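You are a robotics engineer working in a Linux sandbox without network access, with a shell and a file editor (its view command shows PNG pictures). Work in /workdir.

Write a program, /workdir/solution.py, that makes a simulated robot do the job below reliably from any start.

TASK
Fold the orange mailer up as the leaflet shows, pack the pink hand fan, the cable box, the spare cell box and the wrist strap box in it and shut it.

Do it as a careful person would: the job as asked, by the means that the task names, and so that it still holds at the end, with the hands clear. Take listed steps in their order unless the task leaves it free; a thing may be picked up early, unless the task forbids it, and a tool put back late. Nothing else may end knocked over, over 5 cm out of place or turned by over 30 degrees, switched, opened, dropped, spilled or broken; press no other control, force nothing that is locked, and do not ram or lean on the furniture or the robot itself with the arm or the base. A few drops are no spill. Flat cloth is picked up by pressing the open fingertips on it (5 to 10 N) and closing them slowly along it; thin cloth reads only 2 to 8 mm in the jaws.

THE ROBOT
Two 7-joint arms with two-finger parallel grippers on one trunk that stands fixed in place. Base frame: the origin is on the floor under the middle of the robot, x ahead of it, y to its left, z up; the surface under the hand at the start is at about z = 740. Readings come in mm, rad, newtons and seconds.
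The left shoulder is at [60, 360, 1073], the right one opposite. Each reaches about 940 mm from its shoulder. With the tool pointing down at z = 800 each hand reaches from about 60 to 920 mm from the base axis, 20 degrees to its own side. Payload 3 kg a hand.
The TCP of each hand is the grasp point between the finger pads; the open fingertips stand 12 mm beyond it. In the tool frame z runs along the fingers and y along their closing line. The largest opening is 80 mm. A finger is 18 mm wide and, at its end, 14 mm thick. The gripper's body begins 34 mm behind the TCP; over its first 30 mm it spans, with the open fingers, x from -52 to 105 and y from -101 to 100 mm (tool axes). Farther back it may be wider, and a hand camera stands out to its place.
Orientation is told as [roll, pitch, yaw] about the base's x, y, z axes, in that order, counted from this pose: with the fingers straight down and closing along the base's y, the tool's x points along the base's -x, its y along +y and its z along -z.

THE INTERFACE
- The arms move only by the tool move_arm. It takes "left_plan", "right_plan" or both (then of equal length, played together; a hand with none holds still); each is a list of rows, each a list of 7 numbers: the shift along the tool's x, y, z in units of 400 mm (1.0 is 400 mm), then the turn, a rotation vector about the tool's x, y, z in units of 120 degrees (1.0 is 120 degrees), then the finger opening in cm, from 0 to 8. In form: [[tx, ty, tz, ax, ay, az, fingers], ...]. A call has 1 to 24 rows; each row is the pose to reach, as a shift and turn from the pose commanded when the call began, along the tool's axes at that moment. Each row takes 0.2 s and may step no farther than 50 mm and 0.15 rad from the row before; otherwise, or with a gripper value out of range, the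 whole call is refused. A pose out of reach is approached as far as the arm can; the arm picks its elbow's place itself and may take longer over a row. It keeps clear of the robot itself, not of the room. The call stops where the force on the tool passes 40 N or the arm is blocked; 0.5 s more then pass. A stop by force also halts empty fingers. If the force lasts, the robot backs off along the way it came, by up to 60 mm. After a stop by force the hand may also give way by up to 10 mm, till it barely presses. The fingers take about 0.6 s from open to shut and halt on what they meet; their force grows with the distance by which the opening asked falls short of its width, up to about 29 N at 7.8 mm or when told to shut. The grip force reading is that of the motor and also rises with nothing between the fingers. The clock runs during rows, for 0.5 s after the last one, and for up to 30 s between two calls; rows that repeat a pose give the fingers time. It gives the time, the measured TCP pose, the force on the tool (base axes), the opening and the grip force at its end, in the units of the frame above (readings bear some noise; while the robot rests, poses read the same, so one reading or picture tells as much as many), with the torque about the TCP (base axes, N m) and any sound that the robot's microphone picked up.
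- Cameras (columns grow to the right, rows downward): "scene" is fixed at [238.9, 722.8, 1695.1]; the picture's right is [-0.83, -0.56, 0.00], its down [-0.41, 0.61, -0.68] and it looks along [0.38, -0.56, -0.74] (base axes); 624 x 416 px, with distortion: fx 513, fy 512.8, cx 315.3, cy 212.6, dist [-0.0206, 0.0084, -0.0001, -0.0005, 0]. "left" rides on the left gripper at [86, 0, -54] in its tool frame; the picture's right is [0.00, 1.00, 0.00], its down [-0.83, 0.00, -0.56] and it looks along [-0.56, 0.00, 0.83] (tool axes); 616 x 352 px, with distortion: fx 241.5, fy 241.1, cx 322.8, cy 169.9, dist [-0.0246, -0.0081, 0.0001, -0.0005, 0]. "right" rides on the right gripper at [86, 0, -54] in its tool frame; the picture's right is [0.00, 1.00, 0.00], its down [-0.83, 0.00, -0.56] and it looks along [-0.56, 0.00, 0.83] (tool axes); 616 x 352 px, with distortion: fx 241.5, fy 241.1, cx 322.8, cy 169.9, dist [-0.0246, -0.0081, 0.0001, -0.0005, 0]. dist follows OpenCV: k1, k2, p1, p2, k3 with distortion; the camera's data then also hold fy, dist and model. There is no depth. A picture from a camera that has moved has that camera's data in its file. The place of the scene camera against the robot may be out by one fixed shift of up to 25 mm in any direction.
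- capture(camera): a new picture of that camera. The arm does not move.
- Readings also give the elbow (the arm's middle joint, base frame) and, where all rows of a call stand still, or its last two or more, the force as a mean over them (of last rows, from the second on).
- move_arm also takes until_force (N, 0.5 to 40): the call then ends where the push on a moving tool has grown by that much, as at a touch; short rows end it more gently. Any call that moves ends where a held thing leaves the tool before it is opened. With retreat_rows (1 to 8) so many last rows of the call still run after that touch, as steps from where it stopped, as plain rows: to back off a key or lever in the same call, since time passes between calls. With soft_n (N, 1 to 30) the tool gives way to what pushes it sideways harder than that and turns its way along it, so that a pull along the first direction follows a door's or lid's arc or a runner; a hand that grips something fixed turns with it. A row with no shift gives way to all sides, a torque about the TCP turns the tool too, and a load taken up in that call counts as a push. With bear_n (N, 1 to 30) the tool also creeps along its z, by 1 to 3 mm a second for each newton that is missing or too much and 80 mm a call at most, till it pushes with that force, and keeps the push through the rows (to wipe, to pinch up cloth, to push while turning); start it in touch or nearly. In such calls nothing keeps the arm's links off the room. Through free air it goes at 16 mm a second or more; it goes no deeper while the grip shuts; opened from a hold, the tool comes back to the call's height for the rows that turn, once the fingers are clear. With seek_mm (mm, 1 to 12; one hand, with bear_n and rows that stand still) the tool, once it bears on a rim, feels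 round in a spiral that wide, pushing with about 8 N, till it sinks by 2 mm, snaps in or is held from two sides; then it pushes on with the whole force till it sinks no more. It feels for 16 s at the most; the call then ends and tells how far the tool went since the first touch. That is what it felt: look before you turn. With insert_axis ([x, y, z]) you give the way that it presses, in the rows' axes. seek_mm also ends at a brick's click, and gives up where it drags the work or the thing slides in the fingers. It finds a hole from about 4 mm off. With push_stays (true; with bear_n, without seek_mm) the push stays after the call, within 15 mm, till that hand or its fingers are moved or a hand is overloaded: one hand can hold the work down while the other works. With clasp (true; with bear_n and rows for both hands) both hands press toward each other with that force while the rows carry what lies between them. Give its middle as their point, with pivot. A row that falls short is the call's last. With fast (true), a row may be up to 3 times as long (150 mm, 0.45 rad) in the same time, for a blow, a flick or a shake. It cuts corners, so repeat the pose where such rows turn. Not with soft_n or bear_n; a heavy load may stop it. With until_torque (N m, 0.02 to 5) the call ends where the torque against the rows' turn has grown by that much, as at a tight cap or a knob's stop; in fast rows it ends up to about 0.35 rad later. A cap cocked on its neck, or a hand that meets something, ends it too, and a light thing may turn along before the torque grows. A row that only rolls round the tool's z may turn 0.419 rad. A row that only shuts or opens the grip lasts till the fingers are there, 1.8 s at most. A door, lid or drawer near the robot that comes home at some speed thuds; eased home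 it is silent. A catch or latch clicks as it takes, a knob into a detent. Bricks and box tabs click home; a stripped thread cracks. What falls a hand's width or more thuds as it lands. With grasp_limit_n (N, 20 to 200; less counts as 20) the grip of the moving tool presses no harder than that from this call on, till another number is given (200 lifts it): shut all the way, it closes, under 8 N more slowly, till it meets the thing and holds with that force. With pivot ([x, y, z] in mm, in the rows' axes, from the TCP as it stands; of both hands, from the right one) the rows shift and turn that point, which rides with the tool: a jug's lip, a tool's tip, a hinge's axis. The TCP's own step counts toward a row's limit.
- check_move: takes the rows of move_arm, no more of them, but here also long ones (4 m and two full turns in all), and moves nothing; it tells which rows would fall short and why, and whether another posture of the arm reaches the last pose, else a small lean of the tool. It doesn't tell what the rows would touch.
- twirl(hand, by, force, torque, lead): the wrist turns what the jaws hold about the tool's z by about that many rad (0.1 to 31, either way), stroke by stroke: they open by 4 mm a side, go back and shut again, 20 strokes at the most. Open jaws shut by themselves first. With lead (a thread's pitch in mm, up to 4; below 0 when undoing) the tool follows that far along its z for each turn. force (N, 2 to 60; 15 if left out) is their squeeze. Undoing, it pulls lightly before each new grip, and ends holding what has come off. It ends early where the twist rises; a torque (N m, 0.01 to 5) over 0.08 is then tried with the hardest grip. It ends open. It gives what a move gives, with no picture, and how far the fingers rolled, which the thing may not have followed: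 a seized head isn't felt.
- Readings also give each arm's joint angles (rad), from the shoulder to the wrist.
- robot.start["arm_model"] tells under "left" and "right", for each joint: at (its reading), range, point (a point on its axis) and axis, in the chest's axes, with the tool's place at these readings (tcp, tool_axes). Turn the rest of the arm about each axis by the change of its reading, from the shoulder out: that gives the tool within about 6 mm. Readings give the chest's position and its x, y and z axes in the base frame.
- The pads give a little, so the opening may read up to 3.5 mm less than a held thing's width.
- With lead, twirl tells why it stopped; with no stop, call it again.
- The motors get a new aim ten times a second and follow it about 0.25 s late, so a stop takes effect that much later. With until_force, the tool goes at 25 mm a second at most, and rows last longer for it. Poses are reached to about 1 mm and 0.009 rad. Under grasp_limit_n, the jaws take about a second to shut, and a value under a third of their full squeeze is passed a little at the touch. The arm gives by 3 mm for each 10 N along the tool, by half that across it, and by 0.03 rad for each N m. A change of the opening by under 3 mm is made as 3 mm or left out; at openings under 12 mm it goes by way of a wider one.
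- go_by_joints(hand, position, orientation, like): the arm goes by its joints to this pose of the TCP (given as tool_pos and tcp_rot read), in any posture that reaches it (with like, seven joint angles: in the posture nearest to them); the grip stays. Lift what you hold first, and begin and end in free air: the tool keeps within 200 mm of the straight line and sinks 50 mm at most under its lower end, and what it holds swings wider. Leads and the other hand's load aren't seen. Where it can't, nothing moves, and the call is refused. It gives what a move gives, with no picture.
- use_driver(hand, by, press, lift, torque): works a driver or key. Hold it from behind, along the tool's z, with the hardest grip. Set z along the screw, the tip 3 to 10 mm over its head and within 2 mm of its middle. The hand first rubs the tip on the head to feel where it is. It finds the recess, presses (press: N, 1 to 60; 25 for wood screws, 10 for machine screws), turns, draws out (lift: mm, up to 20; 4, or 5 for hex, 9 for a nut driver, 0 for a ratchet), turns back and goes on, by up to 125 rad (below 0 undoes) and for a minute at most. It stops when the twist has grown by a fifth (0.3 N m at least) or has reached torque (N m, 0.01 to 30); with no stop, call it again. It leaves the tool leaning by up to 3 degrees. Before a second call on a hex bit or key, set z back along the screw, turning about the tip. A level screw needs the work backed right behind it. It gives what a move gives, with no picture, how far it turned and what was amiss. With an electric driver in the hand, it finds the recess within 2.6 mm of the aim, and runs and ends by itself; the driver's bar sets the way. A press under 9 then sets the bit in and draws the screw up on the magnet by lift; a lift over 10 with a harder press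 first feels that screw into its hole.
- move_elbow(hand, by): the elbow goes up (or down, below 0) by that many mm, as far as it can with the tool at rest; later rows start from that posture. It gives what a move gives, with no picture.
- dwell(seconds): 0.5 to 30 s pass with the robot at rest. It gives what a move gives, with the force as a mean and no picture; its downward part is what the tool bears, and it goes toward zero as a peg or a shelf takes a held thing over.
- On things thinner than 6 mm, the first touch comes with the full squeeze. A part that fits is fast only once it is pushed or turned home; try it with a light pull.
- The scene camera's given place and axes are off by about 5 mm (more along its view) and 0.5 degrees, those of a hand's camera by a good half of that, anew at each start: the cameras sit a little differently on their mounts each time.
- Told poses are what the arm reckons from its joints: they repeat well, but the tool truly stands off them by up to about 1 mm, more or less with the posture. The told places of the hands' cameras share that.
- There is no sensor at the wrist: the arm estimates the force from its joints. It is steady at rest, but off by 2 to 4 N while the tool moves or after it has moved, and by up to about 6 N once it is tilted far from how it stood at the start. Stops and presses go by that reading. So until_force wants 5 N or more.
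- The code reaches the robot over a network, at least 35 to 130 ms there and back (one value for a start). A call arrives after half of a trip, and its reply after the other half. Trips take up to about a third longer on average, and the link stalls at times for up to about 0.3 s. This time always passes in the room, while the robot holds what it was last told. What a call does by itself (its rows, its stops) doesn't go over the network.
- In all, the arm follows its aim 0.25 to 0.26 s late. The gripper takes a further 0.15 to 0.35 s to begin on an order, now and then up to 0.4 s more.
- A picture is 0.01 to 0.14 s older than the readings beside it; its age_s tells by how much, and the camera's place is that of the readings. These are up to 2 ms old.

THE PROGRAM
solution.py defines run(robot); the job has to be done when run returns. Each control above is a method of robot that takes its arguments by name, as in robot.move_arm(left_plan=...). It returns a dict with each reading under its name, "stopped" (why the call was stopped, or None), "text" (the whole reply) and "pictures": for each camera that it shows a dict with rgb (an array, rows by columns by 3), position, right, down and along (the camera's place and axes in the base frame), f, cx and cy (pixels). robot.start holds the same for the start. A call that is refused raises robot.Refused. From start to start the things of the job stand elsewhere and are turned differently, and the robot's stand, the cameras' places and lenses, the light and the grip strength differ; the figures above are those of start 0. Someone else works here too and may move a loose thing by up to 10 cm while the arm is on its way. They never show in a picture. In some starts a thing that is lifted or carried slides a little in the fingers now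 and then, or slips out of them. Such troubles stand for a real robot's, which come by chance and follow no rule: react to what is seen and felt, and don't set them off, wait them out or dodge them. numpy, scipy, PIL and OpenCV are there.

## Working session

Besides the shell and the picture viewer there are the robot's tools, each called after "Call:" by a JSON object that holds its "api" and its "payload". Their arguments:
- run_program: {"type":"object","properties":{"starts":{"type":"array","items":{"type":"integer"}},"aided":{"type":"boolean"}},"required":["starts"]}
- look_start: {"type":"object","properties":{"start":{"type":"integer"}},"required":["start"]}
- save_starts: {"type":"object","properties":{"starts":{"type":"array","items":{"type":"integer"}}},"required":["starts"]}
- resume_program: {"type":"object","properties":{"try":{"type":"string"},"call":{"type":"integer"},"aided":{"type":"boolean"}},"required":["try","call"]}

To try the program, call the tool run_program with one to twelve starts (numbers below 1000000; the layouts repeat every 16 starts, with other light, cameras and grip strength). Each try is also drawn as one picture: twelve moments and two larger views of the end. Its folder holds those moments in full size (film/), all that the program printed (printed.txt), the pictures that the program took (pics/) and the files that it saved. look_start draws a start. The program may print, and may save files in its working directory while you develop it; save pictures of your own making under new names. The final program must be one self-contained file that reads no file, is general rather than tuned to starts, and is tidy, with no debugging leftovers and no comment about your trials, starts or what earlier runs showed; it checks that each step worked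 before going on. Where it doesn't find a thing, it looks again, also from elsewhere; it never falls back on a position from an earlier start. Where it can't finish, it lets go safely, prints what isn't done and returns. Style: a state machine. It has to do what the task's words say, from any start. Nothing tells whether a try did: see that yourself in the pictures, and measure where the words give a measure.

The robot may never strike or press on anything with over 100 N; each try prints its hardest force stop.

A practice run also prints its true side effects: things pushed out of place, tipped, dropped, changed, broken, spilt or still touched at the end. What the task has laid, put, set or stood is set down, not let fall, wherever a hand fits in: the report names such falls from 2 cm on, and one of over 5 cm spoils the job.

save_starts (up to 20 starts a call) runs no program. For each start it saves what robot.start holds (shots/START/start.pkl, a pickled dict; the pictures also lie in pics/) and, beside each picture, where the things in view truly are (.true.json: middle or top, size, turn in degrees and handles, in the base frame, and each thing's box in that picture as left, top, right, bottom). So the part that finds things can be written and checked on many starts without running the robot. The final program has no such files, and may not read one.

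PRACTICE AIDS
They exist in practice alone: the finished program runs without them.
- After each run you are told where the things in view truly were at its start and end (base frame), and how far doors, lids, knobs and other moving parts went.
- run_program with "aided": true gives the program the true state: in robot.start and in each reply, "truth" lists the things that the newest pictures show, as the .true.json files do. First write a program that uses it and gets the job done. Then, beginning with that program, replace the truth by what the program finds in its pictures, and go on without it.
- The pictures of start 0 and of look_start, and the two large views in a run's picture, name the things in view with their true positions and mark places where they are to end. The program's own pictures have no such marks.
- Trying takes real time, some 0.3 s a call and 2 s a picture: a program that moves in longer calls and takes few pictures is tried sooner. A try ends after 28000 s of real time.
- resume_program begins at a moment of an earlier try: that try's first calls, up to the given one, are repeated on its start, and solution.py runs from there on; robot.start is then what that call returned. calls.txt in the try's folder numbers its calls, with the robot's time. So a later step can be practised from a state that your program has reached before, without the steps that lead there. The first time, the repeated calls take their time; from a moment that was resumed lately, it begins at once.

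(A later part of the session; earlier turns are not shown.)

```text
truly, parts that move: orange mailer left front ear turns from 90 (shut) to 0 (open) degrees: -0 at the start, -21.9 to 138 on the way, 89.6 at the end; orange mailer left outer wall turns from 90 (shut) to 0 (open) degrees: 0 at the start, 0 to 90.3 on the way, 89.7 at the end; orange mailer left wall top turns from 90 (shut) to 0 (open) degrees: 0 at the start, 0 to 99.5 on the way, 94.8 at the end; orange mailer left inner wall turns from 90 (shut) to 0 (open) degrees: 0 at the start, 0 to 102.4 on the way, 84.6 at the end; orange mailer front wall turns from 90 (shut) to 0 (open) degrees: 0 at the start, 0 to 144.5 on the way, 89.2 at the end; orange mailer left back ear turns from 90 (shut) to 0 (open) degrees: 0 at the start, -22.7 to 135.8 on the way, 89.6 at the end; orange mailer right front ear turns from 90 (shut) to 0 (open) degrees: -0 at the start, -21.9 to 138.9 on the way, 89.6 at the end; orange mailer right inner wall turns from 90 (shut) to 0 (open) degrees: 0 at the start, 0 to 121.4 on the way, 91.3 at the end
FAIL raise_flap(front) the edge slipped off the fingers
FAIL turn_ears(-1) row 11 was out of reach
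FAIL shut(1) the mailer has been moved

start 68: the program ran to its end; ended at 1139 s after 659 calls; force stops 0; side effects: none; picture: runs/068_start68/film.png
truly, at the start (base frame, mm): orange mailer middle [568.0, -195.0, 741.0], turned 26.0 degrees; pink hand fan middle [511.0, 243.0, 765.0], turned -5.0 degrees; orange mailer inside top [566.0, -192.0, 743.0], turned 26.0 degrees; cable box middle [355.0, -462.0, 750.0], turned -136.0 degrees; spare cell box middle [483.0, -420.0, 752.0], turned 161.0 degrees; wrist strap box middle [550.0, -507.0, 749.0], turned -84.0 degrees; orange mailer lid middle [476.0, -5.0, 741.0], turned to 0.0 degrees (shut 90.0, open 0.0); orange mailer back wall middle [521.0, -99.0, 741.0], turned to -0.0 degrees (shut 90.0, open 0.0); orange mailer left front ear middle [486.0, -351.0, 741.0], turned to -0.0 degrees (shut 90.0, open 0.0); orange mailer left lid wing middle [358.0, -61.0, 741.0], turned to 0.0 degrees (shut 90.0, open 0.0); orange mailer tuck flap middle [432.0, 86.0, 741.0], turned to -0.0 degrees (shut 90.0, open 0.0); orange mailer right lid wing middle [593.0, 53.0, 741.0], turned to 0.0 degrees (shut 90.0, open 0.0); orange mailer left back ear middle [395.0, -162.0, 741.0], turned to 0.0 degrees (shut 90.0, open 0.0); orange mailer left inner wall middle [359.0, -296.0, 741.0], turned to 0.0 degrees (shut 90.0, open 0.0); orange mailer right back ear middle [649.0, -39.0, 741.0], turned to 0.0 degrees (shut 90.0, open 0.0); orange mailer left wall top middle [395.0, -279.0, 741.0], turned to 0.0 degrees (shut 90.0, open 0.0)
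truly, at the end (base frame, mm): orange mailer right wall top middle [446.0, -171.0, 817.0], turned to 88.3 degrees (shut 90.0, open 0.0); orange mailer left wall top middle [441.0, 49.0, 817.0], turned to 90.3 degrees (shut 90.0, open 0.0); orange mailer right outer wall middle [446.0, -175.0, 779.0], turned to 89.6 degrees (shut 90.0, open 0.0); orange mailer left outer wall middle [441.0, 52.0, 779.0], turned to 89.6 degrees (shut 90.0, open 0.0); orange mailer right inner wall middle [446.0, -167.0, 780.0], turned to 91.1 degrees (shut 90.0, open 0.0); orange mailer left inner wall middle [441.0, 45.0, 779.0], turned to 89.2 degrees (shut 90.0, open 0.0); mailer leaflet middle [778.0, 336.0, 873.0], turned -100.0 degrees; orange mailer lid middle [444.0, -61.0, 814.0], turned to 91.3 degrees (shut 90.0, open 0.0); orange mailer front wall middle [374.0, -63.0, 779.0], turned to 89.4 degrees (shut 90.0, open 0.0); blue cell middle [563.0, 576.0, 776.0], turned -93.0 degrees; orange bush middle [420.0, 576.0, 748.0], turned -91.0 degrees
truly, parts that move: orange mailer lid turns from 90 (shut) to 0 (open) degrees: 0 at the start, -1.9 to 91.3 on the way, 91.3 at the end; orange mailer back wall turns from 90 (shut) to 0 (open) degrees: -0 at the start, -0 to 146.1 on the way, 90.7 at the end; orange mailer left front ear turns from 90 (shut) to 0 (open) degrees: -0 at the start, -21.1 to 137.8 on the way, 89.6 at the end; orange mailer left lid wing turns from 90 (shut) to 0 (open) degrees: 0 at the start, 0 to 146.3 on the way, 89.2 at the end; orange mailer tuck flap turns from 90 (shut) to 0 (open) degrees: -0 at the start, -44.4 to 121.4 on the way, 88.3 at the end; orange mailer right lid wing turns from 90 (shut) to 0 (open) degrees: 0 at the start, 0 to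 144.2 on the way, 89.2 at the end; orange mailer left back ear turns from 90 (shut) to 0 (open) degrees: 0 at the start, -23.8 to 134 on the way, 89.6 at the end; orange mailer left inner wall turns from 90 (shut) to 0 (open) degrees: 0 at the start, 0 to 108.8 on the way, 89.2 at the end
FAIL turn_ears(-1) stopped in row 13 (left hand): the arm was blocked (arm near the other
FAIL pack(hand fan) the hand fan is no longer there
FAIL pack(hand fan) the hand fan is no longer there
FAIL pack(cable box) the cable box is no longer there

start 48: the program ran to its end; ended at 1024 s after 548 calls; force stops 1, the hardest at 40 N; side effects: none; picture: runs/068_start48/film.png
truly, at the start (base frame, mm): orange mailer middle [472.0, -23.0, 741.0], turned -72.0 degrees; pink hand fan middle [521.0, 294.0, 765.0], turned -18.0 degrees; orange mailer inside top [476.0, -22.0, 743.0], turned -72.0 degrees; cable box middle [686.0, -324.0, 750.0], turned 23.0 degrees; spare cell box middle [523.0, -380.0, 752.0], turned 20.0 degrees; wrist strap box middle [377.0, -296.0, 749.0], turned 16.0 degrees; orange mailer left outer wall middle [425.0, 120.0, 741.0], turned to 0.0 degrees (shut 90.0, open 0.0); orange mailer left back ear middle [527.0, 144.0, 741.0], turned to 0.0 degrees (shut 90.0, open 0.0); orange mailer back wall middle [574.0, 10.0, 741.0], turned to -0.0 degrees (shut 90.0, open 0.0); orange mailer left wall top middle [412.0, 159.0, 741.0], turned to 0.0 degrees (shut 90.0, open 0.0); orange mailer left front ear middle [328.0, 77.0, 741.0], turned to -0.0 degrees (shut 90.0, open 0.0); orange mailer front wall middle [371.0, -57.0, 741.0], turned to 0.0 degrees (shut 90.0, open 0.0); orange mailer left inner wall middle [399.0, 197.0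, 741.0], turned to 0.0 degrees (shut 90.0, open 0.0); orange mailer left lid wing middle [632.0, 168.0, 741.0], turned to 0.0 degrees (shut 90.0, open 0.0); orange mailer lid middle [673.0, 44.0, 741.0], turned to -0.0 degrees (shut 90.0, open 0.0); orange mailer right back ear middle [617.0, -124.0, 741.0], turned to 0.0 degrees (shut 90.0, open 0.0)
truly, at the end (base frame, mm): orange mailer left wall top middle [503.0, 118.0, 817.0], turned to 90.0 degrees (shut 90.0, open 0.0); orange mailer right wall top middle [500.0, -102.0, 816.0], turned to 93.4 degrees (shut 90.0, open 0.0); orange mailer left outer wall middle [503.0, 121.0, 779.0], turned to 89.6 degrees (shut 90.0, open 0.0); orange mailer right outer wall middle [500.0, -106.0, 779.0], turned to 89.7 degrees (shut 90.0, open 0.0); orange mailer right lid wing middle [501.0, -95.0, 786.0], turned to 89.2 degrees (shut 90.0, open 0.0); orange mailer left inner wall middle [503.0, 114.0, 780.0], turned to 89.5 degrees (shut 90.0, open 0.0); orange mailer right inner wall middle [500.0, -99.0, 779.0], turned to 86.0 degrees (shut 90.0, open 0.0); orange mailer lid middle [502.0, 8.0, 814.0], turned to 91.2 degrees (shut 90.0, open 0.0); orange mailer front wall middle [432.0, 9.0, 779.0], turned to 89.3 degrees (shut 90.0, open 0.0); blue cell middle [663.0, 626.0, 776.0], turned -93.0 degrees; mailer leaflet middle [906.0, 418.0, 873.0], turned -96.0 degrees
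truly, parts that move: orange mailer left outer wall turns from 90 (shut) to 0 (open) degrees: 0 at the start, 0 to 90.3 on the way, 89.6 at the end; orange mailer left back ear turns from 90 (shut) to 0 (open) degrees: 0 at the start, -22.4 to 134.2 on the way, 89.6 at the end; orange mailer back wall turns from 90 (shut) to 0 (open) degrees: -0 at the start, -0 to 145.7 on the way, 90.8 at the end; orange mailer left wall top turns from 90 (shut) to 0 (open) degrees: 0 at the start, 0 to 98.2 on the way, 90 at the end; orange mailer left front ear turns from 90 (shut) to 0 (open) degrees: -0 at the start, -23.4 to 137.9 on the way, 89.6 at the end; orange mailer front wall turns from 90 (shut) to 0 (open) degrees: 0 at the start, 0 to 145 on the way, 89.3 at the end; orange mailer left inner wall turns from 90 (shut) to 0 (open) degrees: 0 at the start, 0 to 109.9 on the way, 89.5 at the end; orange mailer left lid wing turns from 90 (shut) to 0 (open) degrees: 0 at the start, 0 to 144.3 on the way, 89.2 at the end
FAIL raise_flap(front) stopped in row 8 (left hand): the force on the tool passed its limit a
FAIL raise_flap(front) the edge slipped off the fingers
FAIL raise_flap(front) the edge slipped off the fingers

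start 49: the program ran to its end; ended at 964 s after 519 calls; force stops 0; side effects: none; picture: runs/068_start49/film.png
truly, at the start (base frame, mm): orange mailer middle [543.0, -7.0, 741.0], turned -86.0 degrees; pink hand fan middle [473.0, 368.0, 765.0], turned 31.0 degrees; orange mailer inside top [547.0, -7.0, 743.0], turned -86.0 degrees; cable box middle [439.0, -328.0, 750.0], turned -8.0 degrees; spare cell box middle [602.0, -362.0, 752.0], turned 18.0 degrees; wrist strap box middle [810.0, -205.0, 749.0], turned 50.0 degrees; orange mailer right inner wall middle [557.0, -239.0, 741.0], turned to 0.0 degrees (shut 90.0, open 0.0); orange mailer right wall top middle [555.0, -198.0, 741.0], turned to 0.0 degrees (shut 90.0, open 0.0); orange mailer right front ear middle [446.0, -154.0, 741.0], turned to -0.0 degrees (shut 90.0, open 0.0); orange mailer right outer wall middle [552.0, -158.0, 741.0], turned to -0.0 degrees (shut 90.0, open 0.0); orange mailer left back ear middle [639.0, 141.0, 741.0], turned to 0.0 degrees (shut 90.0, open 0.0); orange mailer left wall top middle [531.0, 185.0, 741.0], turned to 0.0 degrees (shut 90.0, open 0.0); orange mailer left inner wall middle [529.0, 225.0, 741.0], turned to 0.0 degrees (shut 90.0, open 0.0); orange mailer left lid wing middle [747.0, 136.0, 741.0], turned to 0.0 degrees (shut 90.0, open 0.0); orange mailer left outer wall middle [534.0, 144.0, 741.0], turned to 0.0 degrees (shut 90.0, open 0.0); orange mailer right back ear middle [657.0, -141.0, 741.0], turned to 0.0 degrees (shut 90.0, open 0.0)
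truly, at the end (base frame, mm): orange mailer right wall top middle [499.0, -88.0, 816.0], turned to 91.2 degrees (shut 90.0, open 0.0); orange mailer left wall top middle [494.0, 132.0, 816.0], turned to 90.7 degrees (shut 90.0, open 0.0); orange mailer right outer wall middle [499.0, -92.0, 779.0], turned to 89.6 degrees (shut 90.0, open 0.0); orange mailer left outer wall middle [494.0, 135.0, 779.0], turned to 89.6 degrees (shut 90.0, open 0.0); orange mailer left lid wing middle [495.0, 124.0, 786.0], turned to 89.2 degrees (shut 90.0, open 0.0); orange mailer right inner wall middle [499.0, -84.0, 779.0], turned to 88.2 degrees (shut 90.0, open 0.0); orange mailer left inner wall middle [494.0, 128.0, 779.0], turned to 88.7 degrees (shut 90.0, open 0.0); orange mailer lid middle [497.0, 22.0, 814.0], turned to 91.2 degrees (shut 90.0, open 0.0); orange mailer front wall middle [427.0, 20.0, 779.0], turned to 89.1 degrees (shut 90.0, open 0.0); orange bush middle [520.0, 626.0, 748.0], turned -91.0 degrees; thumb nut middle [453.0, 625.0, 750.0], turned -85.0 degrees; blue cell middle [663.0, 626.0, 776.0], turned -93.0 degrees; mailer leaflet middle [883.0, 412.0, 873.0], turned -86.0 degrees
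truly, parts that move: orange mailer right inner wall turns from 90 (shut) to 0 (open) degrees: 0 at the start, 0 to 110 on the way, 88.2 at the end; orange mailer right wall top turns from 90 (shut) to 0 (open) degrees: 0 at the start, 0 to 91.2 on the way, 91.2 at the end; orange mailer right front ear turns from 90 (shut) to 0 (open) degrees: -0 at the start, -22.1 to 139.3 on the way, 89.6 at the end; orange mailer right outer wall turns from 90 (shut) to 0 (open) degrees: -0 at the start, -0 to 90.3 on the way, 89.6 at the end; orange mailer left back ear turns from 90 (shut) to 0 (open) degrees: 0 at the start, -23 to 136.4 on the way, 89.6 at the end; orange mailer left wall top turns from 90 (shut) to 0 (open) degrees: 0 at the start, 0 to 99.4 on the way, 90.7 at the end; orange mailer left inner wall turns from 90 (shut) to 0 (open) degrees: 0 at the start, 0 to 104 on the way, 88.7 at the end; orange mailer left lid wing turns from 90 (shut) to 0 (open) degrees: 0 at the start, 0 to 144.2 on the way, 89.2 at the end
FAIL pack(wrist strap box) stopped in row 21 (right hand): the held thing left the tool; the comm

start 57: the program ran to its end; ended at 1299 s after 644 calls; force stops 3, the hardest at 40 N; side effects: none; picture: runs/068_start57/film.png
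truly, at the start (base frame, mm): orange mailer middle [528.0, -112.0, 741.0], turned 47.0 degrees; pink hand fan middle [613.0, 361.0, 765.0], turned 32.0 degrees; orange mailer inside top [526.0, -110.0, 743.0], turned 47.0 degrees; cable box middle [598.0, -365.0, 750.0], turned 81.0 degrees; spare cell box middle [684.0, -410.0, 752.0], turned 109.0 degrees; wrist strap box middle [705.0, -336.0, 749.0], turned -9.0 degrees; orange mailer left front ear middle [509.0, -288.0, 741.0], turned to -0.0 degrees (shut 90.0, open 0.0); orange mailer left wall top middle [398.0, -253.0, 741.0], turned to 0.0 degrees (shut 90.0, open 0.0); orange mailer left inner wall middle [370.0, -282.0, 741.0], turned to 0.0 degrees (shut 90.0, open 0.0); orange mailer left outer wall middle [426.0, -223.0, 741.0], turned to 0.0 degrees (shut 90.0, open 0.0); orange mailer right back ear middle [548.0, 63.0, 741.0], turned to 0.0 degrees (shut 90.0, open 0.0); orange mailer right lid wing middle [462.0, 128.0, 741.0], turned to 0.0 degrees (shut 90.0, open 0.0); orange mailer back wall middle [450.0, -40.0, 741.0], turned to -0.0 degrees (shut 90.0, open 0.0); orange mailer lid middle [374.0, 32.0, 741.0], turned to -0.0 degrees (shut 90.0, open 0.0); orange mailer left back ear middle [355.0, -144.0, 741.0], turned to 0.0 degrees (shut 90.0, open 0.0); orange mailer right outer wall middle [631.0, -2.0, 741.0], turned to -0.0 degrees (shut 90.0, open 0.0)
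truly, at the end (base frame, mm): orange mailer middle [499.0, -51.0, 741.0], turned -89.0 degrees; pink hand fan middle [520.0, -37.0, 768.0], turned -88.0 degrees; orange mailer inside top [503.0, -51.0, 743.0], turned -89.0 degrees; cable box middle [466.0, -34.0, 753.0], turned 1.0 degrees; wrist strap box middle [464.0, -101.0, 752.0], turned 2.0 degrees; orange mailer right lid wing middle [495.0, -154.0, 827.0], turned to 88.7 degrees (shut 90.0, open 0.0); orange mailer left lid wing middle [492.0, 52.0, 827.0], turned to 88.6 degrees (shut 90.0, open 0.0); orange mailer right wall top middle [501.0, -161.0, 817.0], turned to 88.6 degrees (shut 90.0, open 0.0); orange mailer left wall top middle [498.0, 59.0, 816.0], turned to 93.0 degrees (shut 90.0, open 0.0); orange mailer right outer wall middle [501.0, -164.0, 779.0], turned to 89.7 degrees (shut 90.0, open 0.0); orange mailer left outer wall middle [498.0, 63.0, 779.0], turned to 89.7 degrees (shut 90.0, open 0.0); orange mailer tuck flap middle [417.0, -52.0, 884.0], turned to 32.8 degrees (shut 90.0, open 0.0); orange mailer lid middle [509.0, -51.0, 851.0], turned to 58.1 degrees (shut 90.0, open 0.0); orange mailer front wall middle [431.0, -52.0, 779.0], turned to 90.9 degrees (shut 90.0, open 0.0); mailer leaflet middle [881.0, 347.0, 873.0], turned -99.0 degrees
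truly, parts that move: orange mailer left front ear turns from 90 (shut) to 0 (open) degrees: -0 at the start, -19 to 137.9 on the way, 89.6 at the end; orange mailer left wall top turns from 90 (shut) to 0 (open) degrees: 0 at the start, 0 to 99.2 on the way, 93 at the end; orange mailer left inner wall turns from 90 (shut) to 0 (open) degrees: 0 at the start, 0 to 108.4 on the way, 86.4 at the end; orange mailer left outer wall turns from 90 (shut) to 0 (open) degrees: 0 at the start, -0.8 to 90.3 on the way, 89.7 at the end; orange mailer right back ear turns from 90 (shut) to 0 (open) degrees: 0 at the start, -24.2 to 137.2 on the way, 89.6 at the end; orange mailer right lid wing turns from 90 (shut) to 0 (open) degrees: 0 at the start, 0 to 145.2 on the way, 88.7 at the end; orange mailer back wall turns from 90 (shut) to 0 (open) degrees: -0 at the start, -0 to 146.3 on the way, 91 at the end; orange mailer lid turns from 90 (shut) to 0 (open) degrees: -0 at the start, -1.6 to 88.6 on the way, 58.1 at the end
FAIL raise_flap(front) stopped in row 3 (left hand): the force on the tool passed its limit a
FAIL raise_flap(front) stopped in row 2 (left hand): the force on the tool passed its limit a
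FAIL raise_flap(front) stopped in row 2 (left hand): the force on the tool passed its limit a
Not done: the mailer is not shut

start 58: the program ran to its end; ended at 712 s after 395 calls; force stops 1, the hardest at 42 N; side effects: none; picture: runs/068_start58/film.png
truly, at the start (base frame, mm): orange mailer middle [533.0, 34.0, 741.0], turned -73.0 degrees; pink hand fan middle [520.0, 448.0, 765.0], turned -6.0 degrees; orange mailer inside top [537.0, 35.0, 743.0], turned -73.0 degrees; cable box middle [483.0, -345.0, 750.0], turned -144.0 degrees; spare cell box middle [638.0, -340.0, 752.0], turned -91.0 degrees; wrist strap box middle [762.0, -208.0, 749.0], turned 129.0 degrees; orange mailer left back ear middle [592.0, 200.0, 741.0], turned to 0.0 degrees (shut 90.0, open 0.0); orange mailer left outer wall middle [488.0, 178.0, 741.0], turned to 0.0 degrees (shut 90.0, open 0.0); orange mailer back wall middle [635.0, 65.0, 741.0], turned to -0.0 degrees (shut 90.0, open 0.0); orange mailer left wall top middle [476.0, 217.0, 741.0], turned to 0.0 degrees (shut 90.0, open 0.0); orange mailer left lid wing middle [697.0, 221.0, 741.0], turned to 0.0 degrees (shut 90.0, open 0.0); orange mailer left inner wall middle [464.0, 256.0, 741.0], turned to 0.0 degrees (shut 90.0, open 0.0); orange mailer lid middle [735.0, 96.0, 741.0], turned to -0.0 degrees (shut 90.0, open 0.0); orange mailer left front ear middle [391.0, 138.0, 741.0], turned to -0.0 degrees (shut 90.0, open 0.0); orange mailer front wall middle [431.0, 3.0, 741.0], turned to 0.0 degrees (shut 90.0, open 0.0); orange mailer right front ear middle [474.0, -132.0, 741.0], turned to -0.0 degrees (shut 90.0, open 0.0)
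truly, at the end (base frame, mm): orange mailer middle [478.0, 21.0, 741.0], turned -88.0 degrees; pink hand fan middle [520.0, 448.0, 765.0], turned -6.0 degrees; orange mailer inside top [482.0, 21.0, 743.0], turned -88.0 degrees; cable box middle [483.0, -345.0, 750.0], turned -144.0 degrees; spare cell box middle [638.0, -340.0, 752.0], turned -91.0 degrees; wrist strap box middle [762.0, -208.0, 749.0], turned 129.0 degrees; orange mailer right wall top middle [482.0, -89.0, 817.0], turned to 84.1 degrees (shut 90.0, open 0.0); orange mailer right inner wall middle [482.0, -85.0, 780.0], turned to 95.3 degrees (shut 90.0, open 0.0); orange mailer right outer wall middle [482.0, -93.0, 779.0], turned to 89.7 degrees (shut 90.0, open 0.0); orange mailer front wall middle [409.0, 18.0, 779.0], turned to 89.9 degrees (shut 90.0, open 0.0); orange mailer right lid wing middle [550.0, -107.0, 885.0], turned to 0.1 degrees (shut 90.0, open 0.0); orange mailer lid middle [545.0, 23.0, 884.0], turned to 0.2 degrees (shut 90.0, open 0.0); orange mailer back wall middle [546.0, 23.0, 779.0], turned to 90.6 degrees (shut 90.0, open 0.0); orange mailer tuck flap middle [542.0, 23.0, 985.0], turned to 3.2 degrees (shut 90.0, open 0.0); orange mailer left front ear middle [435.0, 136.0, 778.0], turned to 77.6 degrees (shut 90.0, open 0.0); orange mailer left lid wing middle [540.0, 154.0, 885.0], turned to 0.1 degrees (shut 90.0, open 0.0)
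truly, parts that move: orange mailer left back ear turns from 90 (shut) to 0 (open) degrees: 0 at the start, -22.6 to 136.8 on the way, 76.4 at the end; orange mailer left outer wall turns from 90 (shut) to 0 (open) degrees: 0 at the start, 0 to 5.5 on the way, 5.5 at the end; orange mailer back wall turns from 90 (shut) to 0 (open) degrees: -0 at the start, -0 to 145.7 on the way, 90.6 at the end; orange mailer left wall top turns from 90 (shut) to 0 (open) degrees: 0 at the start, 0 to 18 on the way, 15.4 at the end; orange mailer left lid wing turns from 90 (shut) to 0 (open) degrees: 0 at the start, 0 to 0.1 on the way, 0.1 at the end; orange mailer left inner wall turns from 90 (shut) to 0 (open) degrees: 0 at the start, 0 to 5 on the way, 3.7 at the end; orange mailer lid turns from 90 (shut) to 0 (open) degrees: -0 at the start, -0 to 8.4 on the way, 0.2 at the end; orange mailer left front ear turns from 90 (shut) to 0 (open) degrees: -0 at the start, -23.3 to 137.7 on the way, 77.6 at the end
FAIL turn_ears(1) row 18 was out of reach
FAIL turn_ears(1) row 18 was out of reach
FAIL turn_ears(1) row 17 was out of reach
FAIL lock_side(-1) stopped in row 9 (left hand): the force on the tool passed its limit a
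FAIL lock_side(-1) the edge slipped off the fingers
FAIL lock_side(-1) the mailer has been moved

start 50: the program ran to its end; ended at 798 s after 410 calls; force stops 2, the hardest at 45 N; side effects: none; picture: runs/068_start50/film.png
truly, at the start (base frame, mm): orange mailer middle [527.0, -2.0, 741.0], turned -83.0 degrees; pink hand fan middle [553.0, 292.0, 765.0], turned 5.0 degrees; orange mailer inside top [531.0, -2.0, 743.0], turned -83.0 degrees; cable box middle [605.0, -384.0, 750.0], turned 115.0 degrees; spare cell box middle [510.0, -324.0, 752.0], turned -164.0 degrees; wrist strap box middle [711.0, -302.0, 749.0], turned 172.0 degrees; orange mailer left outer wall middle [509.0, 148.0, 741.0], turned to 0.0 degrees (shut 90.0, open 0.0); orange mailer left wall top middle [503.0, 188.0, 741.0], turned to 0.0 degrees (shut 90.0, open 0.0); orange mailer right inner wall middle [556.0, -232.0, 741.0], turned to 0.0 degrees (shut 90.0, open 0.0); orange mailer right front ear middle [441.0, -155.0, 741.0], turned to -0.0 degrees (shut 90.0, open 0.0); orange mailer left inner wall middle [498.0, 228.0, 741.0], turned to 0.0 degrees (shut 90.0, open 0.0); orange mailer left front ear middle [405.0, 125.0, 741.0], turned to -0.0 degrees (shut 90.0, open 0.0); orange mailer right wall top middle [551.0, -192.0, 741.0], turned to 0.0 degrees (shut 90.0, open 0.0); orange mailer left back ear middle [614.0, 151.0, 741.0], turned to 0.0 degrees (shut 90.0, open 0.0); orange mailer right outer wall middle [546.0, -152.0, 741.0], turned to 0.0 degrees (shut 90.0, open 0.0); orange mailer front wall middle [422.0, -15.0, 741.0], turned to 0.0 degrees (shut 90.0, open 0.0)
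truly, at the end (base frame, mm): orange mailer middle [498.0, 23.0, 741.0], turned -91.0 degrees; pink hand fan middle [649.0, 387.0, 765.0], turned -21.0 degrees; orange mailer inside top [502.0, 23.0, 743.0], turned -91.0 degrees; cable box middle [605.0, -384.0, 750.0], turned 115.0 degrees; spare cell box middle [510.0, -324.0, 752.0], turned -164.0 degrees; wrist strap box middle [711.0, -302.0, 749.0], turned 172.0 degrees; orange mailer right lid wing middle [563.0, -108.0, 885.0], turned to 0.0 degrees (shut 90.0, open 0.0); orange mailer left lid wing middle [568.0, 153.0, 885.0], turned to 0.1 degrees (shut 90.0, open 0.0); orange mailer left inner wall middle [502.0, 253.0, 760.0], turned to -1.0 degrees (shut 90.0, open 0.0); orange mailer right wall top middle [497.0, -87.0, 817.0], turned to 88.4 degrees (shut 90.0, open 0.0); orange mailer tuck flap middle [562.0, 22.0, 985.0], turned to 3.1 degrees (shut 90.0, open 0.0); orange mailer left wall top middle [502.0, 215.0, 749.0], turned to 12.1 degrees (shut 90.0, open 0.0); orange mailer left back ear middle [539.0, 140.0, 777.0], turned to 75.8 degrees (shut 90.0, open 0.0); orange mailer right outer wall middle [497.0, -90.0, 779.0], turned to 89.6 degrees (shut 90.0, open 0.0); orange mailer left front ear middle [462.0, 139.0, 778.0], turned to 79.7 degrees (shut 90.0, open 0.0); orange mailer right inner wall middle [497.0, -83.0, 780.0], turned to 91.0 degrees (shut 90.0, open 0.0)
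truly, parts that move: orange mailer left outer wall turns from 90 (shut) to 0 (open) degrees: 0 at the start, 0 to 5.3 on the way, 4.9 at the end; orange mailer left wall top turns from 90 (shut) to 0 (open) degrees: 0 at the start, 0 to 13.2 on the way, 12.1 at the end; orange mailer right inner wall turns from 90 (shut) to 0 (open) degrees: 0 at the start, 0 to 119.5 on the way, 91 at the end; orange mailer right front ear turns from 90 (shut) to 0 (open) degrees: -0 at the start, -21.4 to 139 on the way, 89.6 at the end; orange mailer left inner wall turns from 90 (shut) to 0 (open) degrees: 0 at the start, -1 to 5.3 on the way, -1 at the end; orange mailer left front ear turns from 90 (shut) to 0 (open) degrees: -0 at the start, -21.4 to 138.9 on the way, 79.7 at the end; orange mailer right wall top turns from 90 (shut) to 0 (open) degrees: 0 at the start, 0 to 89.3 on the way, 88.4 at the end; orange mailer left back ear turns from 90 (shut) to 0 (open) degrees: 0 at the start, -21.5 to 136.8 on the way, 75.8 at the end
FAIL lock_side(-1) row 7 was out of reach
FAIL lock_side(-1) stopped in row 11 (left hand): the force on the tool passed its limit 
FAIL lock_side(-1) row 7 was out of reach
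FAIL lock_side(-1) stopped in row 11 (left hand): the force on the tool passed its limit 
FAIL lock_side(-1) row 7 was out of reach
Not done: the mailer is not folded up, the hand fan is not packed, the spare cell box is not packed, the cable box is not packed, the wrist strap box is not packed, the mailer is not shut

start 54: the program ran to its end; ended at 916 s after 492 calls; force stops 0; side effects: none; picture: runs/068_start54/film.png
truly, at the start (base frame, mm): orange mailer middle [535.0, -44.0, 741.0], turned -117.0 degrees; pink hand fan middle [511.0, 289.0, 765.0], turned -20.0 degrees; orange mailer inside top [539.0, -46.0, 743.0], turned -117.0 degrees; cable box middle [484.0, -512.0, 750.0], turned 135.0 degrees; spare cell box middle [584.0, -453.0, 752.0], turned 48.0 degrees; wrist strap box middle [388.0, -394.0, 749.0], turned -59.0 degrees; orange mailer front wall middle [440.0, 4.0, 741.0], turned to 0.0 degrees (shut 90.0, open 0.0); orange mailer left front ear middle [505.0, 130.0, 741.0], turned to -0.0 degrees (shut 90.0, open 0.0); orange mailer left outer wall middle [604.0, 91.0, 741.0], turned to 0.0 degrees (shut 90.0, open 0.0); orange mailer right inner wall middle [430.0, -251.0, 741.0], turned to 0.0 degrees (shut 90.0, open 0.0); orange mailer left wall top middle [622.0, 127.0, 741.0], turned to 0.0 degrees (shut 90.0, open 0.0); orange mailer right wall top middle [448.0, -215.0, 741.0], turned to 0.0 degrees (shut 90.0, open 0.0); orange mailer left inner wall middle [640.0, 163.0, 741.0], turned to 0.0 degrees (shut 90.0, open 0.0); orange mailer right front ear middle [377.0, -122.0, 741.0], turned to -0.0 degrees (shut 90.0, open 0.0); orange mailer right outer wall middle [467.0, -179.0, 741.0], turned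 to -0.0 degrees (shut 90.0, open 0.0); orange mailer back wall middle [630.0, -92.0, 741.0], turned to -0.0 degrees (shut 90.0, open 0.0)
truly, at the end (base frame, mm): orange mailer left wall top middle [505.0, 107.0, 816.0], turned to 94.8 degrees (shut 90.0, open 0.0); orange mailer right wall top middle [499.0, -114.0, 817.0], turned to 82.6 degrees (shut 90.0, open 0.0); orange mailer left outer wall middle [505.0, 110.0, 779.0], turned to 89.7 degrees (shut 90.0, open 0.0); orange mailer left lid wing middle [506.0, 99.0, 786.0], turned to 88.4 degrees (shut 90.0, open 0.0); orange mailer right outer wall middle [499.0, -117.0, 779.0], turned to 89.7 degrees (shut 90.0, open 0.0); orange mailer left inner wall middle [505.0, 103.0, 779.0], turned to 85.4 degrees (shut 90.0, open 0.0); orange mailer right inner wall middle [499.0, -110.0, 780.0], turned to 96.8 degrees (shut 90.0, open 0.0); orange mailer lid middle [503.0, -3.0, 814.0], turned to 91.4 degrees (shut 90.0, open 0.0); blue cell middle [663.0, 576.0, 776.0], turned -93.0 degrees; orange mailer tuck flap middle [436.0, -1.0, 778.0], turned to 88.2 degrees (shut 90.0, open 0.0); orange mailer front wall middle [433.0, -1.0, 779.0], turned to 89.3 degrees (shut 90.0, open 0.0); mailer leaflet middle [880.0, 382.0, 873.0], turned -79.0 degrees; blue cell middle [663.0, 644.0, 776.0], turned -85.0 degrees
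truly, parts that move: orange mailer front wall turns from 90 (shut) to 0 (open) degrees: 0 at the start, 0 to 144.3 on the way, 89.3 at the end; orange mailer left front ear turns from 90 (shut) to 0 (open) degrees: -0 at the start, -21.3 to 141.2 on the way, 89.6 at the end; orange mailer left outer wall turns from 90 (shut) to 0 (open) degrees: 0 at the start, 0 to 90.3 on the way, 89.7 at the end; orange mailer right inner wall turns from 90 (shut) to 0 (open) degrees: 0 at the start, -0.1 to 115.3 on the way, 96.8 at the end; orange mailer left wall top turns from 90 (shut) to 0 (open) degrees: 0 at the start, 0 to 99.5 on the way, 94.8 at the end; orange mailer right wall top turns from 90 (shut) to 0 (open) degrees: 0 at the start, -0.1 to 83 on the way, 82.6 at the end; orange mailer left inner wall turns from 90 (shut) to 0 (open) degrees: 0 at the start, 0 to 106.1 on the way, 85.4 at the end; orange mailer right front ear turns from 90 (shut) to 0 (open) degrees: -0 at the start, -21.3 to 138.2 on the way, 89.6 at the end
FAIL lock_side(-1) row 2 was out of reach
```

```bash
cd /workdir; dev/s 068 | sed 's/the force on the tool passed its limit at/FORCE/g; s/stopped in //g' ; grep -h "out of reach,\|blocked" runs/068*/log.txt | grep -v FAIL | sed 's/out of reach,approached as far as the arm can//' | cut -c1-210
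```

```text
== runs/068_start48
 | 0 survey | 13 flap(front) | FAIL flap(front): row 8 (left hand): FORCE 40 N  | 23 recover | 33 flap(front) | FAIL flap(front): the edge slipped off the fingers | 41 recover | 52 flap(front) | FAIL flap(front): the edge slipped off the fingers | 60 recover | 70 flap(front) | 88 flap(front) | 106 mv(front) | 118 flap(tuck) | 136 park(fan) | 154 mv(front) | 166 raise_back(-1) | 193 ears(1) | 221 ears(-1) | 249 lock(1) | 296 lock(-1) | 352 pack(fan) | 381 stow_fan(fan) | 396 pack(cell) | 424 pack(cable) | 452 pack(strap) | 480 wing(1) | 497 wing(-1) | 514 shut(-1) Rw=76/89 | end 548
== runs/068_start49
 | 0 survey | 13 flap(front) | 33 mv(front) | 45 flap(tuck) | 64 mv(front) | 76 park(fan) | 94 raise_back(-1) | 121 ears(1) | 149 ears(-1) | 178 lock(1) | 225 lock(-1) | 276 pack(fan) | 305 stow_fan(fan) | 320 pack(cell) | 348 pack(cable) | 375 pack(strap) | FAIL pack(strap): row 21 (right hand): the held thing left the tool; the commanded p | 385 recover | 398 search_goods(3) | 419 pack(strap) | 451 wing(1) | 468 wing(-1) | 485 shut(-1) Rw=76/89 | end 519
== runs/068_start50
 | 0 survey | 13 park(fan) | 31 flap(front) | 50 mv(front) | 62 flap(tuck) | 80 mv(front) | 92 raise_back(-1) | 119 ears(1) | 147 ears(-1) | 175 lock(1) | 224 lock(-1) Lout=79/5 Ltop=0/12 Lin=77/-1 A0.85 | 287 lock(-1) | FAIL lock(-1): row 7 was out of reach | 297 recover Lout=71/5 Ltop=0/12 Lin=98/-1 A0.84 | 311 lock(-1) | FAIL lock(-1): row 11 (left hand): FORCE 42 N (t | 321 recover Lfe=66/79 Lout=83/5 Ltop=0/12 Lin=90/-1 A0.84 | 334 lock(-1) | FAIL lock(-1): row 7 was out of reach | 344 recover Lfe=67/80 Lout=99/5 Ltop=38/12 Lin=84/-1 A0.83 | 358 lock(-1) | FAIL lock(-1): row 11 (left hand): FORCE 45 N (t | 368 recover Lbe=85/74 Lout=68/5 Ltop=0/12 Lin=99/-1 A0.84 |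 381 lock(-1) | FAIL lock(-1): row 7 was out of reach | 391 recover Lout=82/5 Ltop=0/12 Lin=85/-1 A0.85 | 405 give_up | end 410
== runs/068_start54
 | 0 survey | 13 flap(front) | 32 mv(front) | 44 flap(tuck) | 65 park(fan) | 83 mv(front) | 95 raise_back(1) | 122 ears(1) | 150 ears(-1) | 178 lock(1) | 224 lock(-1) | FAIL lock(-1): row 2 was out of reach | 246 recover Ltop=0/53 Lin=61/4 | 260 lock(-1) | 296 pack(fan) | 325 stow_fan(fan) | 340 pack(cell) | 368 pack(cable) | 396 pack(strap) | 424 wing(1) | 441 wing(-1) | 458 shut(1) Lw=63/88 | end 492
== runs/068_start56
 | 0 survey | 13 flap(front) | 32 mv(front) | 44 flap(tuck) | 63 mv(front) | 75 park(cell) | 93 raise_back(1) | 120 ears(1) | 148 ears(-1) | FAIL ears(-1): row 18 was out of reach | 157 recover Lbe=0/50 | 171 ears(-1) | FAIL ears(-1): row 18 was out of reach | 180 recover Lbe=0/52 | 194 ears(-1) | FAIL ears(-1): row 18 was out of reach | 203 recover Lbe=0/53 | 217 ears(-1) | FAIL ears(-1): row 18 was out of reach | 226 recover Lbe=0/54 | 240 ears(-1) | FAIL ears(-1): row 17 was out of reach | 249 recover Lbe=0/54 | 264 ears(-1) | 292 lock(1) A0.89 | 344 lock(-1) | FAIL lock(-1): row 5 was out of reach
== runs/068_start57
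 | 0 survey | 13 flap(front) | FAIL flap(front): row 3 (left hand): FORCE 40 N  | 23 recover | 34 flap(front) | FAIL flap(front): row 2 (left hand): FORCE 40 N  | 43 recover | 53 flap(front) | FAIL flap(front): row 2 (left hand): FORCE 40 N  | 62 recover | 73 flap(front) | 92 mv(front) | 104 flap(tuck) | 123 mv(front) | 137 raise_back(1) | 164 ears(1) | 193 ears(-1) | 222 lock(1) | 265 lock(-1) | 312 pack(fan) | 341 stow_fan(fan) | 356 pack(cell) | 384 pack(cable) | 412 pack(strap) | 440 wing(1) | 457 wing(-1) ERR-0.6,2.6,0.3 | 474 shut(1) Rw=73/89 Lw=74/89 | 508 shut(1) Rw=72/89 Lw=74/89 | 534 shut(1) Rw=72/89 Lw=74/89 | 560 shut(1) Rw=73/89 Lw=74/89 | 587 shut(1) Rw=70/89 Lw=76/89 | 613 shut(1) Rw=75/89 Lw=76/89 | 639 give_up | end 644
== runs/068_start58
 | 0 survey | 13 flap(front) | 32 mv(front) | 44 flap(tuck) | 65 mv(front) | 77 raise_back(-1) | 104 ears(1) | FAIL ears(1): row 18 was out of reach | 113 recover Rbe=0/50 | 127 ears(1) | FAIL ears(1): row 18 was out of reach | 136 recover Rbe=0/52 | 150 ears(1) | FAIL ears(1): row 17 was out of reach | 159 recover Rbe=0/52 | 172 ears(1) | 201 ears(-1) | 230 lock(1) | 278 lock(-1) Lfe=131/79 Lout=91/5 Lin=83/1 A0.84 | 341 lock(-1) | FAIL lock(-1): row 9 (left hand): FORCE 42 N (th | 351 recover | 365 lock(-1) | FAIL lock(-1): the edge slipped off the fingers | 380 recover Lfe=130/78 Lbe=65/76 Lout=95/6 Ltop=0/15 Lin=78/4 A0.83 | 393 lock(-1) | FAIL lock(-1): the mailer has been moved
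== runs/068_start62
 | 0 survey | 13 flap(front) | 33 mv(front) | 45 flap(tuck) | 64 park(fan) | 82 mv(front) | 95 raise_back(1) | 122 ears(1) | 150 ears(-1) | 178 lock(1) | 228 lock(-1) | 291 lock(-1) | FAIL lock(-1): the edge slipped off the fingers | 304 recover Lfe=65/80 Lout=93/4 Ltop=0/13 Lin=53/6 A0.84 | 318 lock(-1) | FAIL lock(-1): the mailer has been moved | 320 recover Lfe=66/80 Lout=93/4 Ltop=0/13 Lin=54/6 A0.84 | 333 lock(-1) | FAIL lock(-1): the mailer has been moved | 335 recover Lfe=63/80 Lout=93/4 Ltop=0/13 Lin=81/6 A0.83 | 348 lock(-1) | FAIL lock(-1): row 11 (left hand): FORCE 46 N (t | 358 recover ERR-0.4,-2.3,-0.0 Lout=95/4 Ltop=0/13 Lin=52/6 A0.84 | 372 lock(-1) | FAIL lock(-1): row 6 (right hand): FORCE 50 N (t | 386 recover Lfe=66/80 Lout=96/4 Lin=67/6 A0.83 | 399 give_up | end 404
== runs/068_start63
 | 0 survey | 13 flap(front) | FAIL flap(front): the edge slipped off the fingers | 23 recover | 33 flap(front) | 55 mv(front) | 67 flap(tuck) | 85 mv(front) | 98 park(fan) | 116 raise_back(1) | 143 ears(1) | 171 ears(-1) | FAIL ears(-1): row 11 was out of reach | 183 recover Lbe=0/78 | 197 ears(-1) | 225 lock(1) tuck=35/3 A0.81 | 272 lock(-1) tuck=36/3 A0.72 | 321 pack(fan) tuck=34/3 A0.69 | 350 stow_fan(fan) tuck=32/3 A0.70 | 365 pack(cell) tuck=35/3 A0.67 | 393 pack(cable) tuck=33/3 A0.66 | 422 pack(strap) tuck=29/3 A0.63 | 450 wing(1) tuck=26/3 A0.66 | 467 wing(-1) tuck=-10/3 A0.69 | 484 shut(1) | FAIL shut(1): the mailer has been moved | 487 recover | 501 shut(1) | end 535
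== runs/068_start68
 | 0 survey | 13 park(cell) | 31 flap(front) | 54 park(fan) | 72 flap(tuck) | 90 mv(tuck) | 104 raise_back(1) | 131 ears(1) | 159 ears(-1) | FAIL ears(-1): row 13 (left hand): the arm was blocked (arm near the other arm); the | 168 recover Lbe=0/30 | 181 ears(-1) | 211 lock(1) | 259 lock(-1) | 306 pack(fan) | FAIL pack(fan): the fan is no longer there | 328 recover | 341 search_goods(0) | 362 pack(fan) | FAIL pack(fan): the fan is no longer there | 384 recover | 397 search_goods(0) | 418 pack(fan) | 453 stow_fan(fan) | 468 pack(cell) | 496 pack(cable) | FAIL pack(cable): the cable is no longer there | 500 recover | 513 search_goods(2) | 534 pack(cable) | 562 pack(strap) | 591 wing(1) | 608 wing(-1) | 625 shut(1) Rw=59/89 Lw=59/89 | end 659
297  l[-87.3,-1.8,73.5]F[0,-4,24]g60 F=91 Lbe=76 Lfe=78 !left hand : row 7 (row 7: the arm would meet the other arm; short by 4.0 mm and 0.017 rad)  !the left forearm leant on something,up to 10 N
344  l[-84.9,0.3,74.6]F[-1,-6,21]g60 F=91 Lbe=76 Lfe=81 !left hand : row 7 (row 7: the arm would meet the other arm; short by 6.0 mm and 0.035 rad)  !the left forearm leant on something,up to 11 N
391  l[-85.5,0.7,74.3]F[-1,-10,22]g60 F=91 Lbe=76 Lfe=80 !left hand : row 7 (row 7: the arm would meet the other arm; short by 6.0 mm and 0.035 rad)  !the left forearm leant on something,up to 16 N
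246  l[-86.2,-1.1,68.1]F[-1,0,2]g63  !left hand : row 2 (row 2: the arm would meet the other arm; short by 3.0 mm and 0.017 rad)
157  l[-96.1,11.9,56.8]F[-2,2,0]g20 B=88 Lbe=100 !left hand : row 18 (row 18: the arm would meet the other arm; short by 7.0 mm and 0.0 rad)
180  l[-96.1,13.0,56.3]F[-2,1,-1]g20 B=82 Lbe=98 !left hand : row 18 (row 18: the arm would meet the other arm; short by 7.0 mm and 0.0 rad)
203  l[-96.1,11.4,56.3]F[-2,2,0]g20 B=80 Lbe=99 !left hand : row 18 (row 18: the arm would meet the other arm; short by 7.0 mm and 0.0 rad)
226  l[-95.4,11.6,56.2]F[-2,1,0]g20 B=79 Lbe=99 !left hand : row 18 (row 18: the arm would meet the other arm; short by 7.0 mm and 0.0 rad)
249  l[-103.0,13.3,55.8]F[-2,1,0]g20 B=78 Lbe=91 !left hand : row 17 (row 17: the arm would meet the other arm; short by 7.0 mm and 0.0 rad)
366  l[-85.5,-2.8,57.6]F[1,1,4]g58 Lin=22 Ltop=99 !left hand : row 5 (row 5: the arm would meet the other arm; short by 3.0 mm and 0.017 rad)
113  r[95.8,13.4,55.9]F[1,-1,1]g20 M[479,19,741]-90t0 B=88 Rbe=100 !right hand : row 18 (row 18: the arm would meet the other arm; short by 7.0 mm and 0.0 rad)
136  r[95.2,10.8,56.3]F[-1,1,1]g20 B=81 Rbe=100 !right hand : row 18 (row 18: the arm would meet the other arm; short by 6.0 mm and 0.0 rad)
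159  r[102.6,13.1,56.3]F[-1,-1,0]g20 Rbe=92 !right hand : row 17 (row 17: the arm would meet the other arm; short by 7.0 mm and 0.0 rad)
183  l[-158.7,-72.0,84.9]F[-1,-1,-2]g48 M[449,-70,741]-90t0  lJ1=2.86 lJ3=-2.27 lJ7=2.07 !left hand : row 11 (row 11: joint 1,7 at its end (1 is at the shoulder); short by 8.0 mm and 0.0 rad)
168  l[-123.0,6.0,58.4]F[1,1,-1]g45 M[442,-60,741]-89t0 Lbe=62 !stopped in row 13 (left hand): the arm was blocked (arm near the other arm); the commanded pose is now the measured one
```

```bash
cd /workdir; f(){ awk -v a=$2 -v b=$3 '$1+0>=a&&$1+0<=b' runs/$1/log.txt | cut -c1-130; echo; }; f 068_start50 231 243; f 068_start58 285 296; f 068_start62 235 246; f 068_start49 232 243
```

```text
231  r[88.0,-68.7,45.4]F[1,2,24]g3 
232  l[-287.5,-2.0,51.5]F[-2,0,1]g50 
233  l[-287.3,-2.0,17.6]F[0,0,2]g50 
234  l[-287.2,-1.5,12.3]F[-1,-1,7]g50 
235  l[-281.3,-0.6,12.7]F[-9,2,1]g50 
236  l[-279.5,-1.8,19.1]F[-9,1,1]g50 Lin=5 Ltop=5
237  l[-203.8,-1.3,126.8]F[-4,0,1]g50 M[500,27,741]-91t0 Lin=-1 Ltop=13
238  l[-203.7,-1.3,126.8]F[-4,0,1]g50 r[87.1,-69.6,44.8]F[0,-2,22]g3 
239  l[-296.8,-1.0,111.7]F[-1,1,0]g50 M[500,28,741]-91t0 Ltop=12
240  l[-249.2,-1.3,55.8]F[-1,0,1]g80 Lout=5
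241  l[-78.5,-2.1,145.3]F[-2,1,0]g45 
242  l[-50.8,-2.1,99.1]F[0,-1,2]g34  HH10:body/wrist
243  l[-67.2,-1.8,96.0]F[0,0,0]g0 

285  r[86.0,-69.1,45.6]F[-4,-2,24]g3 M[479,24,741]-88t0 
286  l[-287.0,-2.2,51.9]F[1,1,0]g50 
287  l[-287.6,-1.1,17.6]F[1,0,0]g50 
288  l[-288.1,-1.1,12.2]F[0,0,3]g50 
289  l[-280.3,-0.9,12.7]F[-5,0,0]g50 
290  l[-279.6,-1.0,18.7]F[-6,-1,-1]g50 M[479,23,741]-88t0 Lin=5 Ltop=5
291  l[-201.8,-1.2,126.4]F[1,-1,0]g50 Lin=2 Ltop=12 lJ3=1.37
292  l[-202.0,-1.2,126.2]F[1,-1,0]g50 r[85.7,-69.1,44.8]F[-1,-1,22]g3  lJ3=1.37
293  l[-298.7,-1.2,111.9]F[0,1,-2]g50 Ltop=10
294  l[-250.7,-1.6,56.4]F[1,0,1]g80 Lout=5
295  l[-79.3,-1.8,145.2]F[-2,-1,0]g45 
296  l[-51.5,-2.1,98.6]F[-1,0,0]g34  HH9:body/wrist

235  r[87.1,-68.9,46.6]F[0,-1,26]g3 
236  l[-286.2,0.3,51.6]F[0,-2,0]g50 
237  l[-286.0,1.2,17.5]F[0,-1,1]g50 
238  l[-285.8,1.6,12.6]F[0,-2,8]g50 
239  l[-280.6,1.6,12.7]F[-9,1,0]g50 
240  l[-279.9,0.2,19.7]F[-11,2,0]g50 M[468,-31,741]-91t0 Lin=5 Ltop=5
241  l[-201.9,-0.9,127.2]F[0,-1,-1]g50 Ltop=10
242  l[-202.3,-0.8,127.1]F[0,-1,-1]g50 r[86.4,-70.0,46.1]F[-1,0,24]g3 
243  l[-296.9,0.4,111.9]F[-1,0,-1]g50 M[467,-31,741]-91t0 
244  l[-247.7,1.1,56.9]F[-1,-1,0]g80 M[467,-30,741]-91t0 Lout=4
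245  l[-76.4,-1.4,145.4]F[-1,-2,0]g45 
246  l[-48.7,-1.7,99.5]F[0,-1,0]g34  HH9:body/wrist

232  r[85.8,-69.1,47.0]F[0,0,27]g3 
233  l[-287.4,-2.0,51.9]F[-2,0,2]g50 
234  l[-287.6,-2.3,18.5]F[-1,-2,2]g50 
235  l[-287.4,-1.3,12.2]F[-2,-1,7]g50 
236  l[-280.9,-0.6,13.3]F[-9,2,2]g50 
237  l[-280.9,-1.8,18.7]F[-12,2,1]g50 M[498,21,741]-89t0 Lin=4 Ltop=5
238  l[-202.5,-2.2,127.5]F[-2,-1,-1]g50 Lin=11 Lout=48 Ltop=12 lJ3=1.26
239  l[-202.4,-2.1,127.4]F[-2,-1,0]g50 r[85.6,-69.5,46.3]F[2,0,26]g3  lJ3=1.26
240  l[-298.9,-2.1,112.1]F[-1,0,2]g50 Lin=4 Lout=22 Ltop=4
241  l[-250.5,-1.7,56.8]F[-1,-1,0]g80 
242  l[-79.3,-2.8,146.2]F[-2,0,2]g45 Lin=8 Ltop=9
243  l[-50.6,-2.5,100.9]F[-3,2,4]g34 Lbe=90 Lfe=90 Lin=15 Lout=90 Ltop=69 HH10:body/wrist
```

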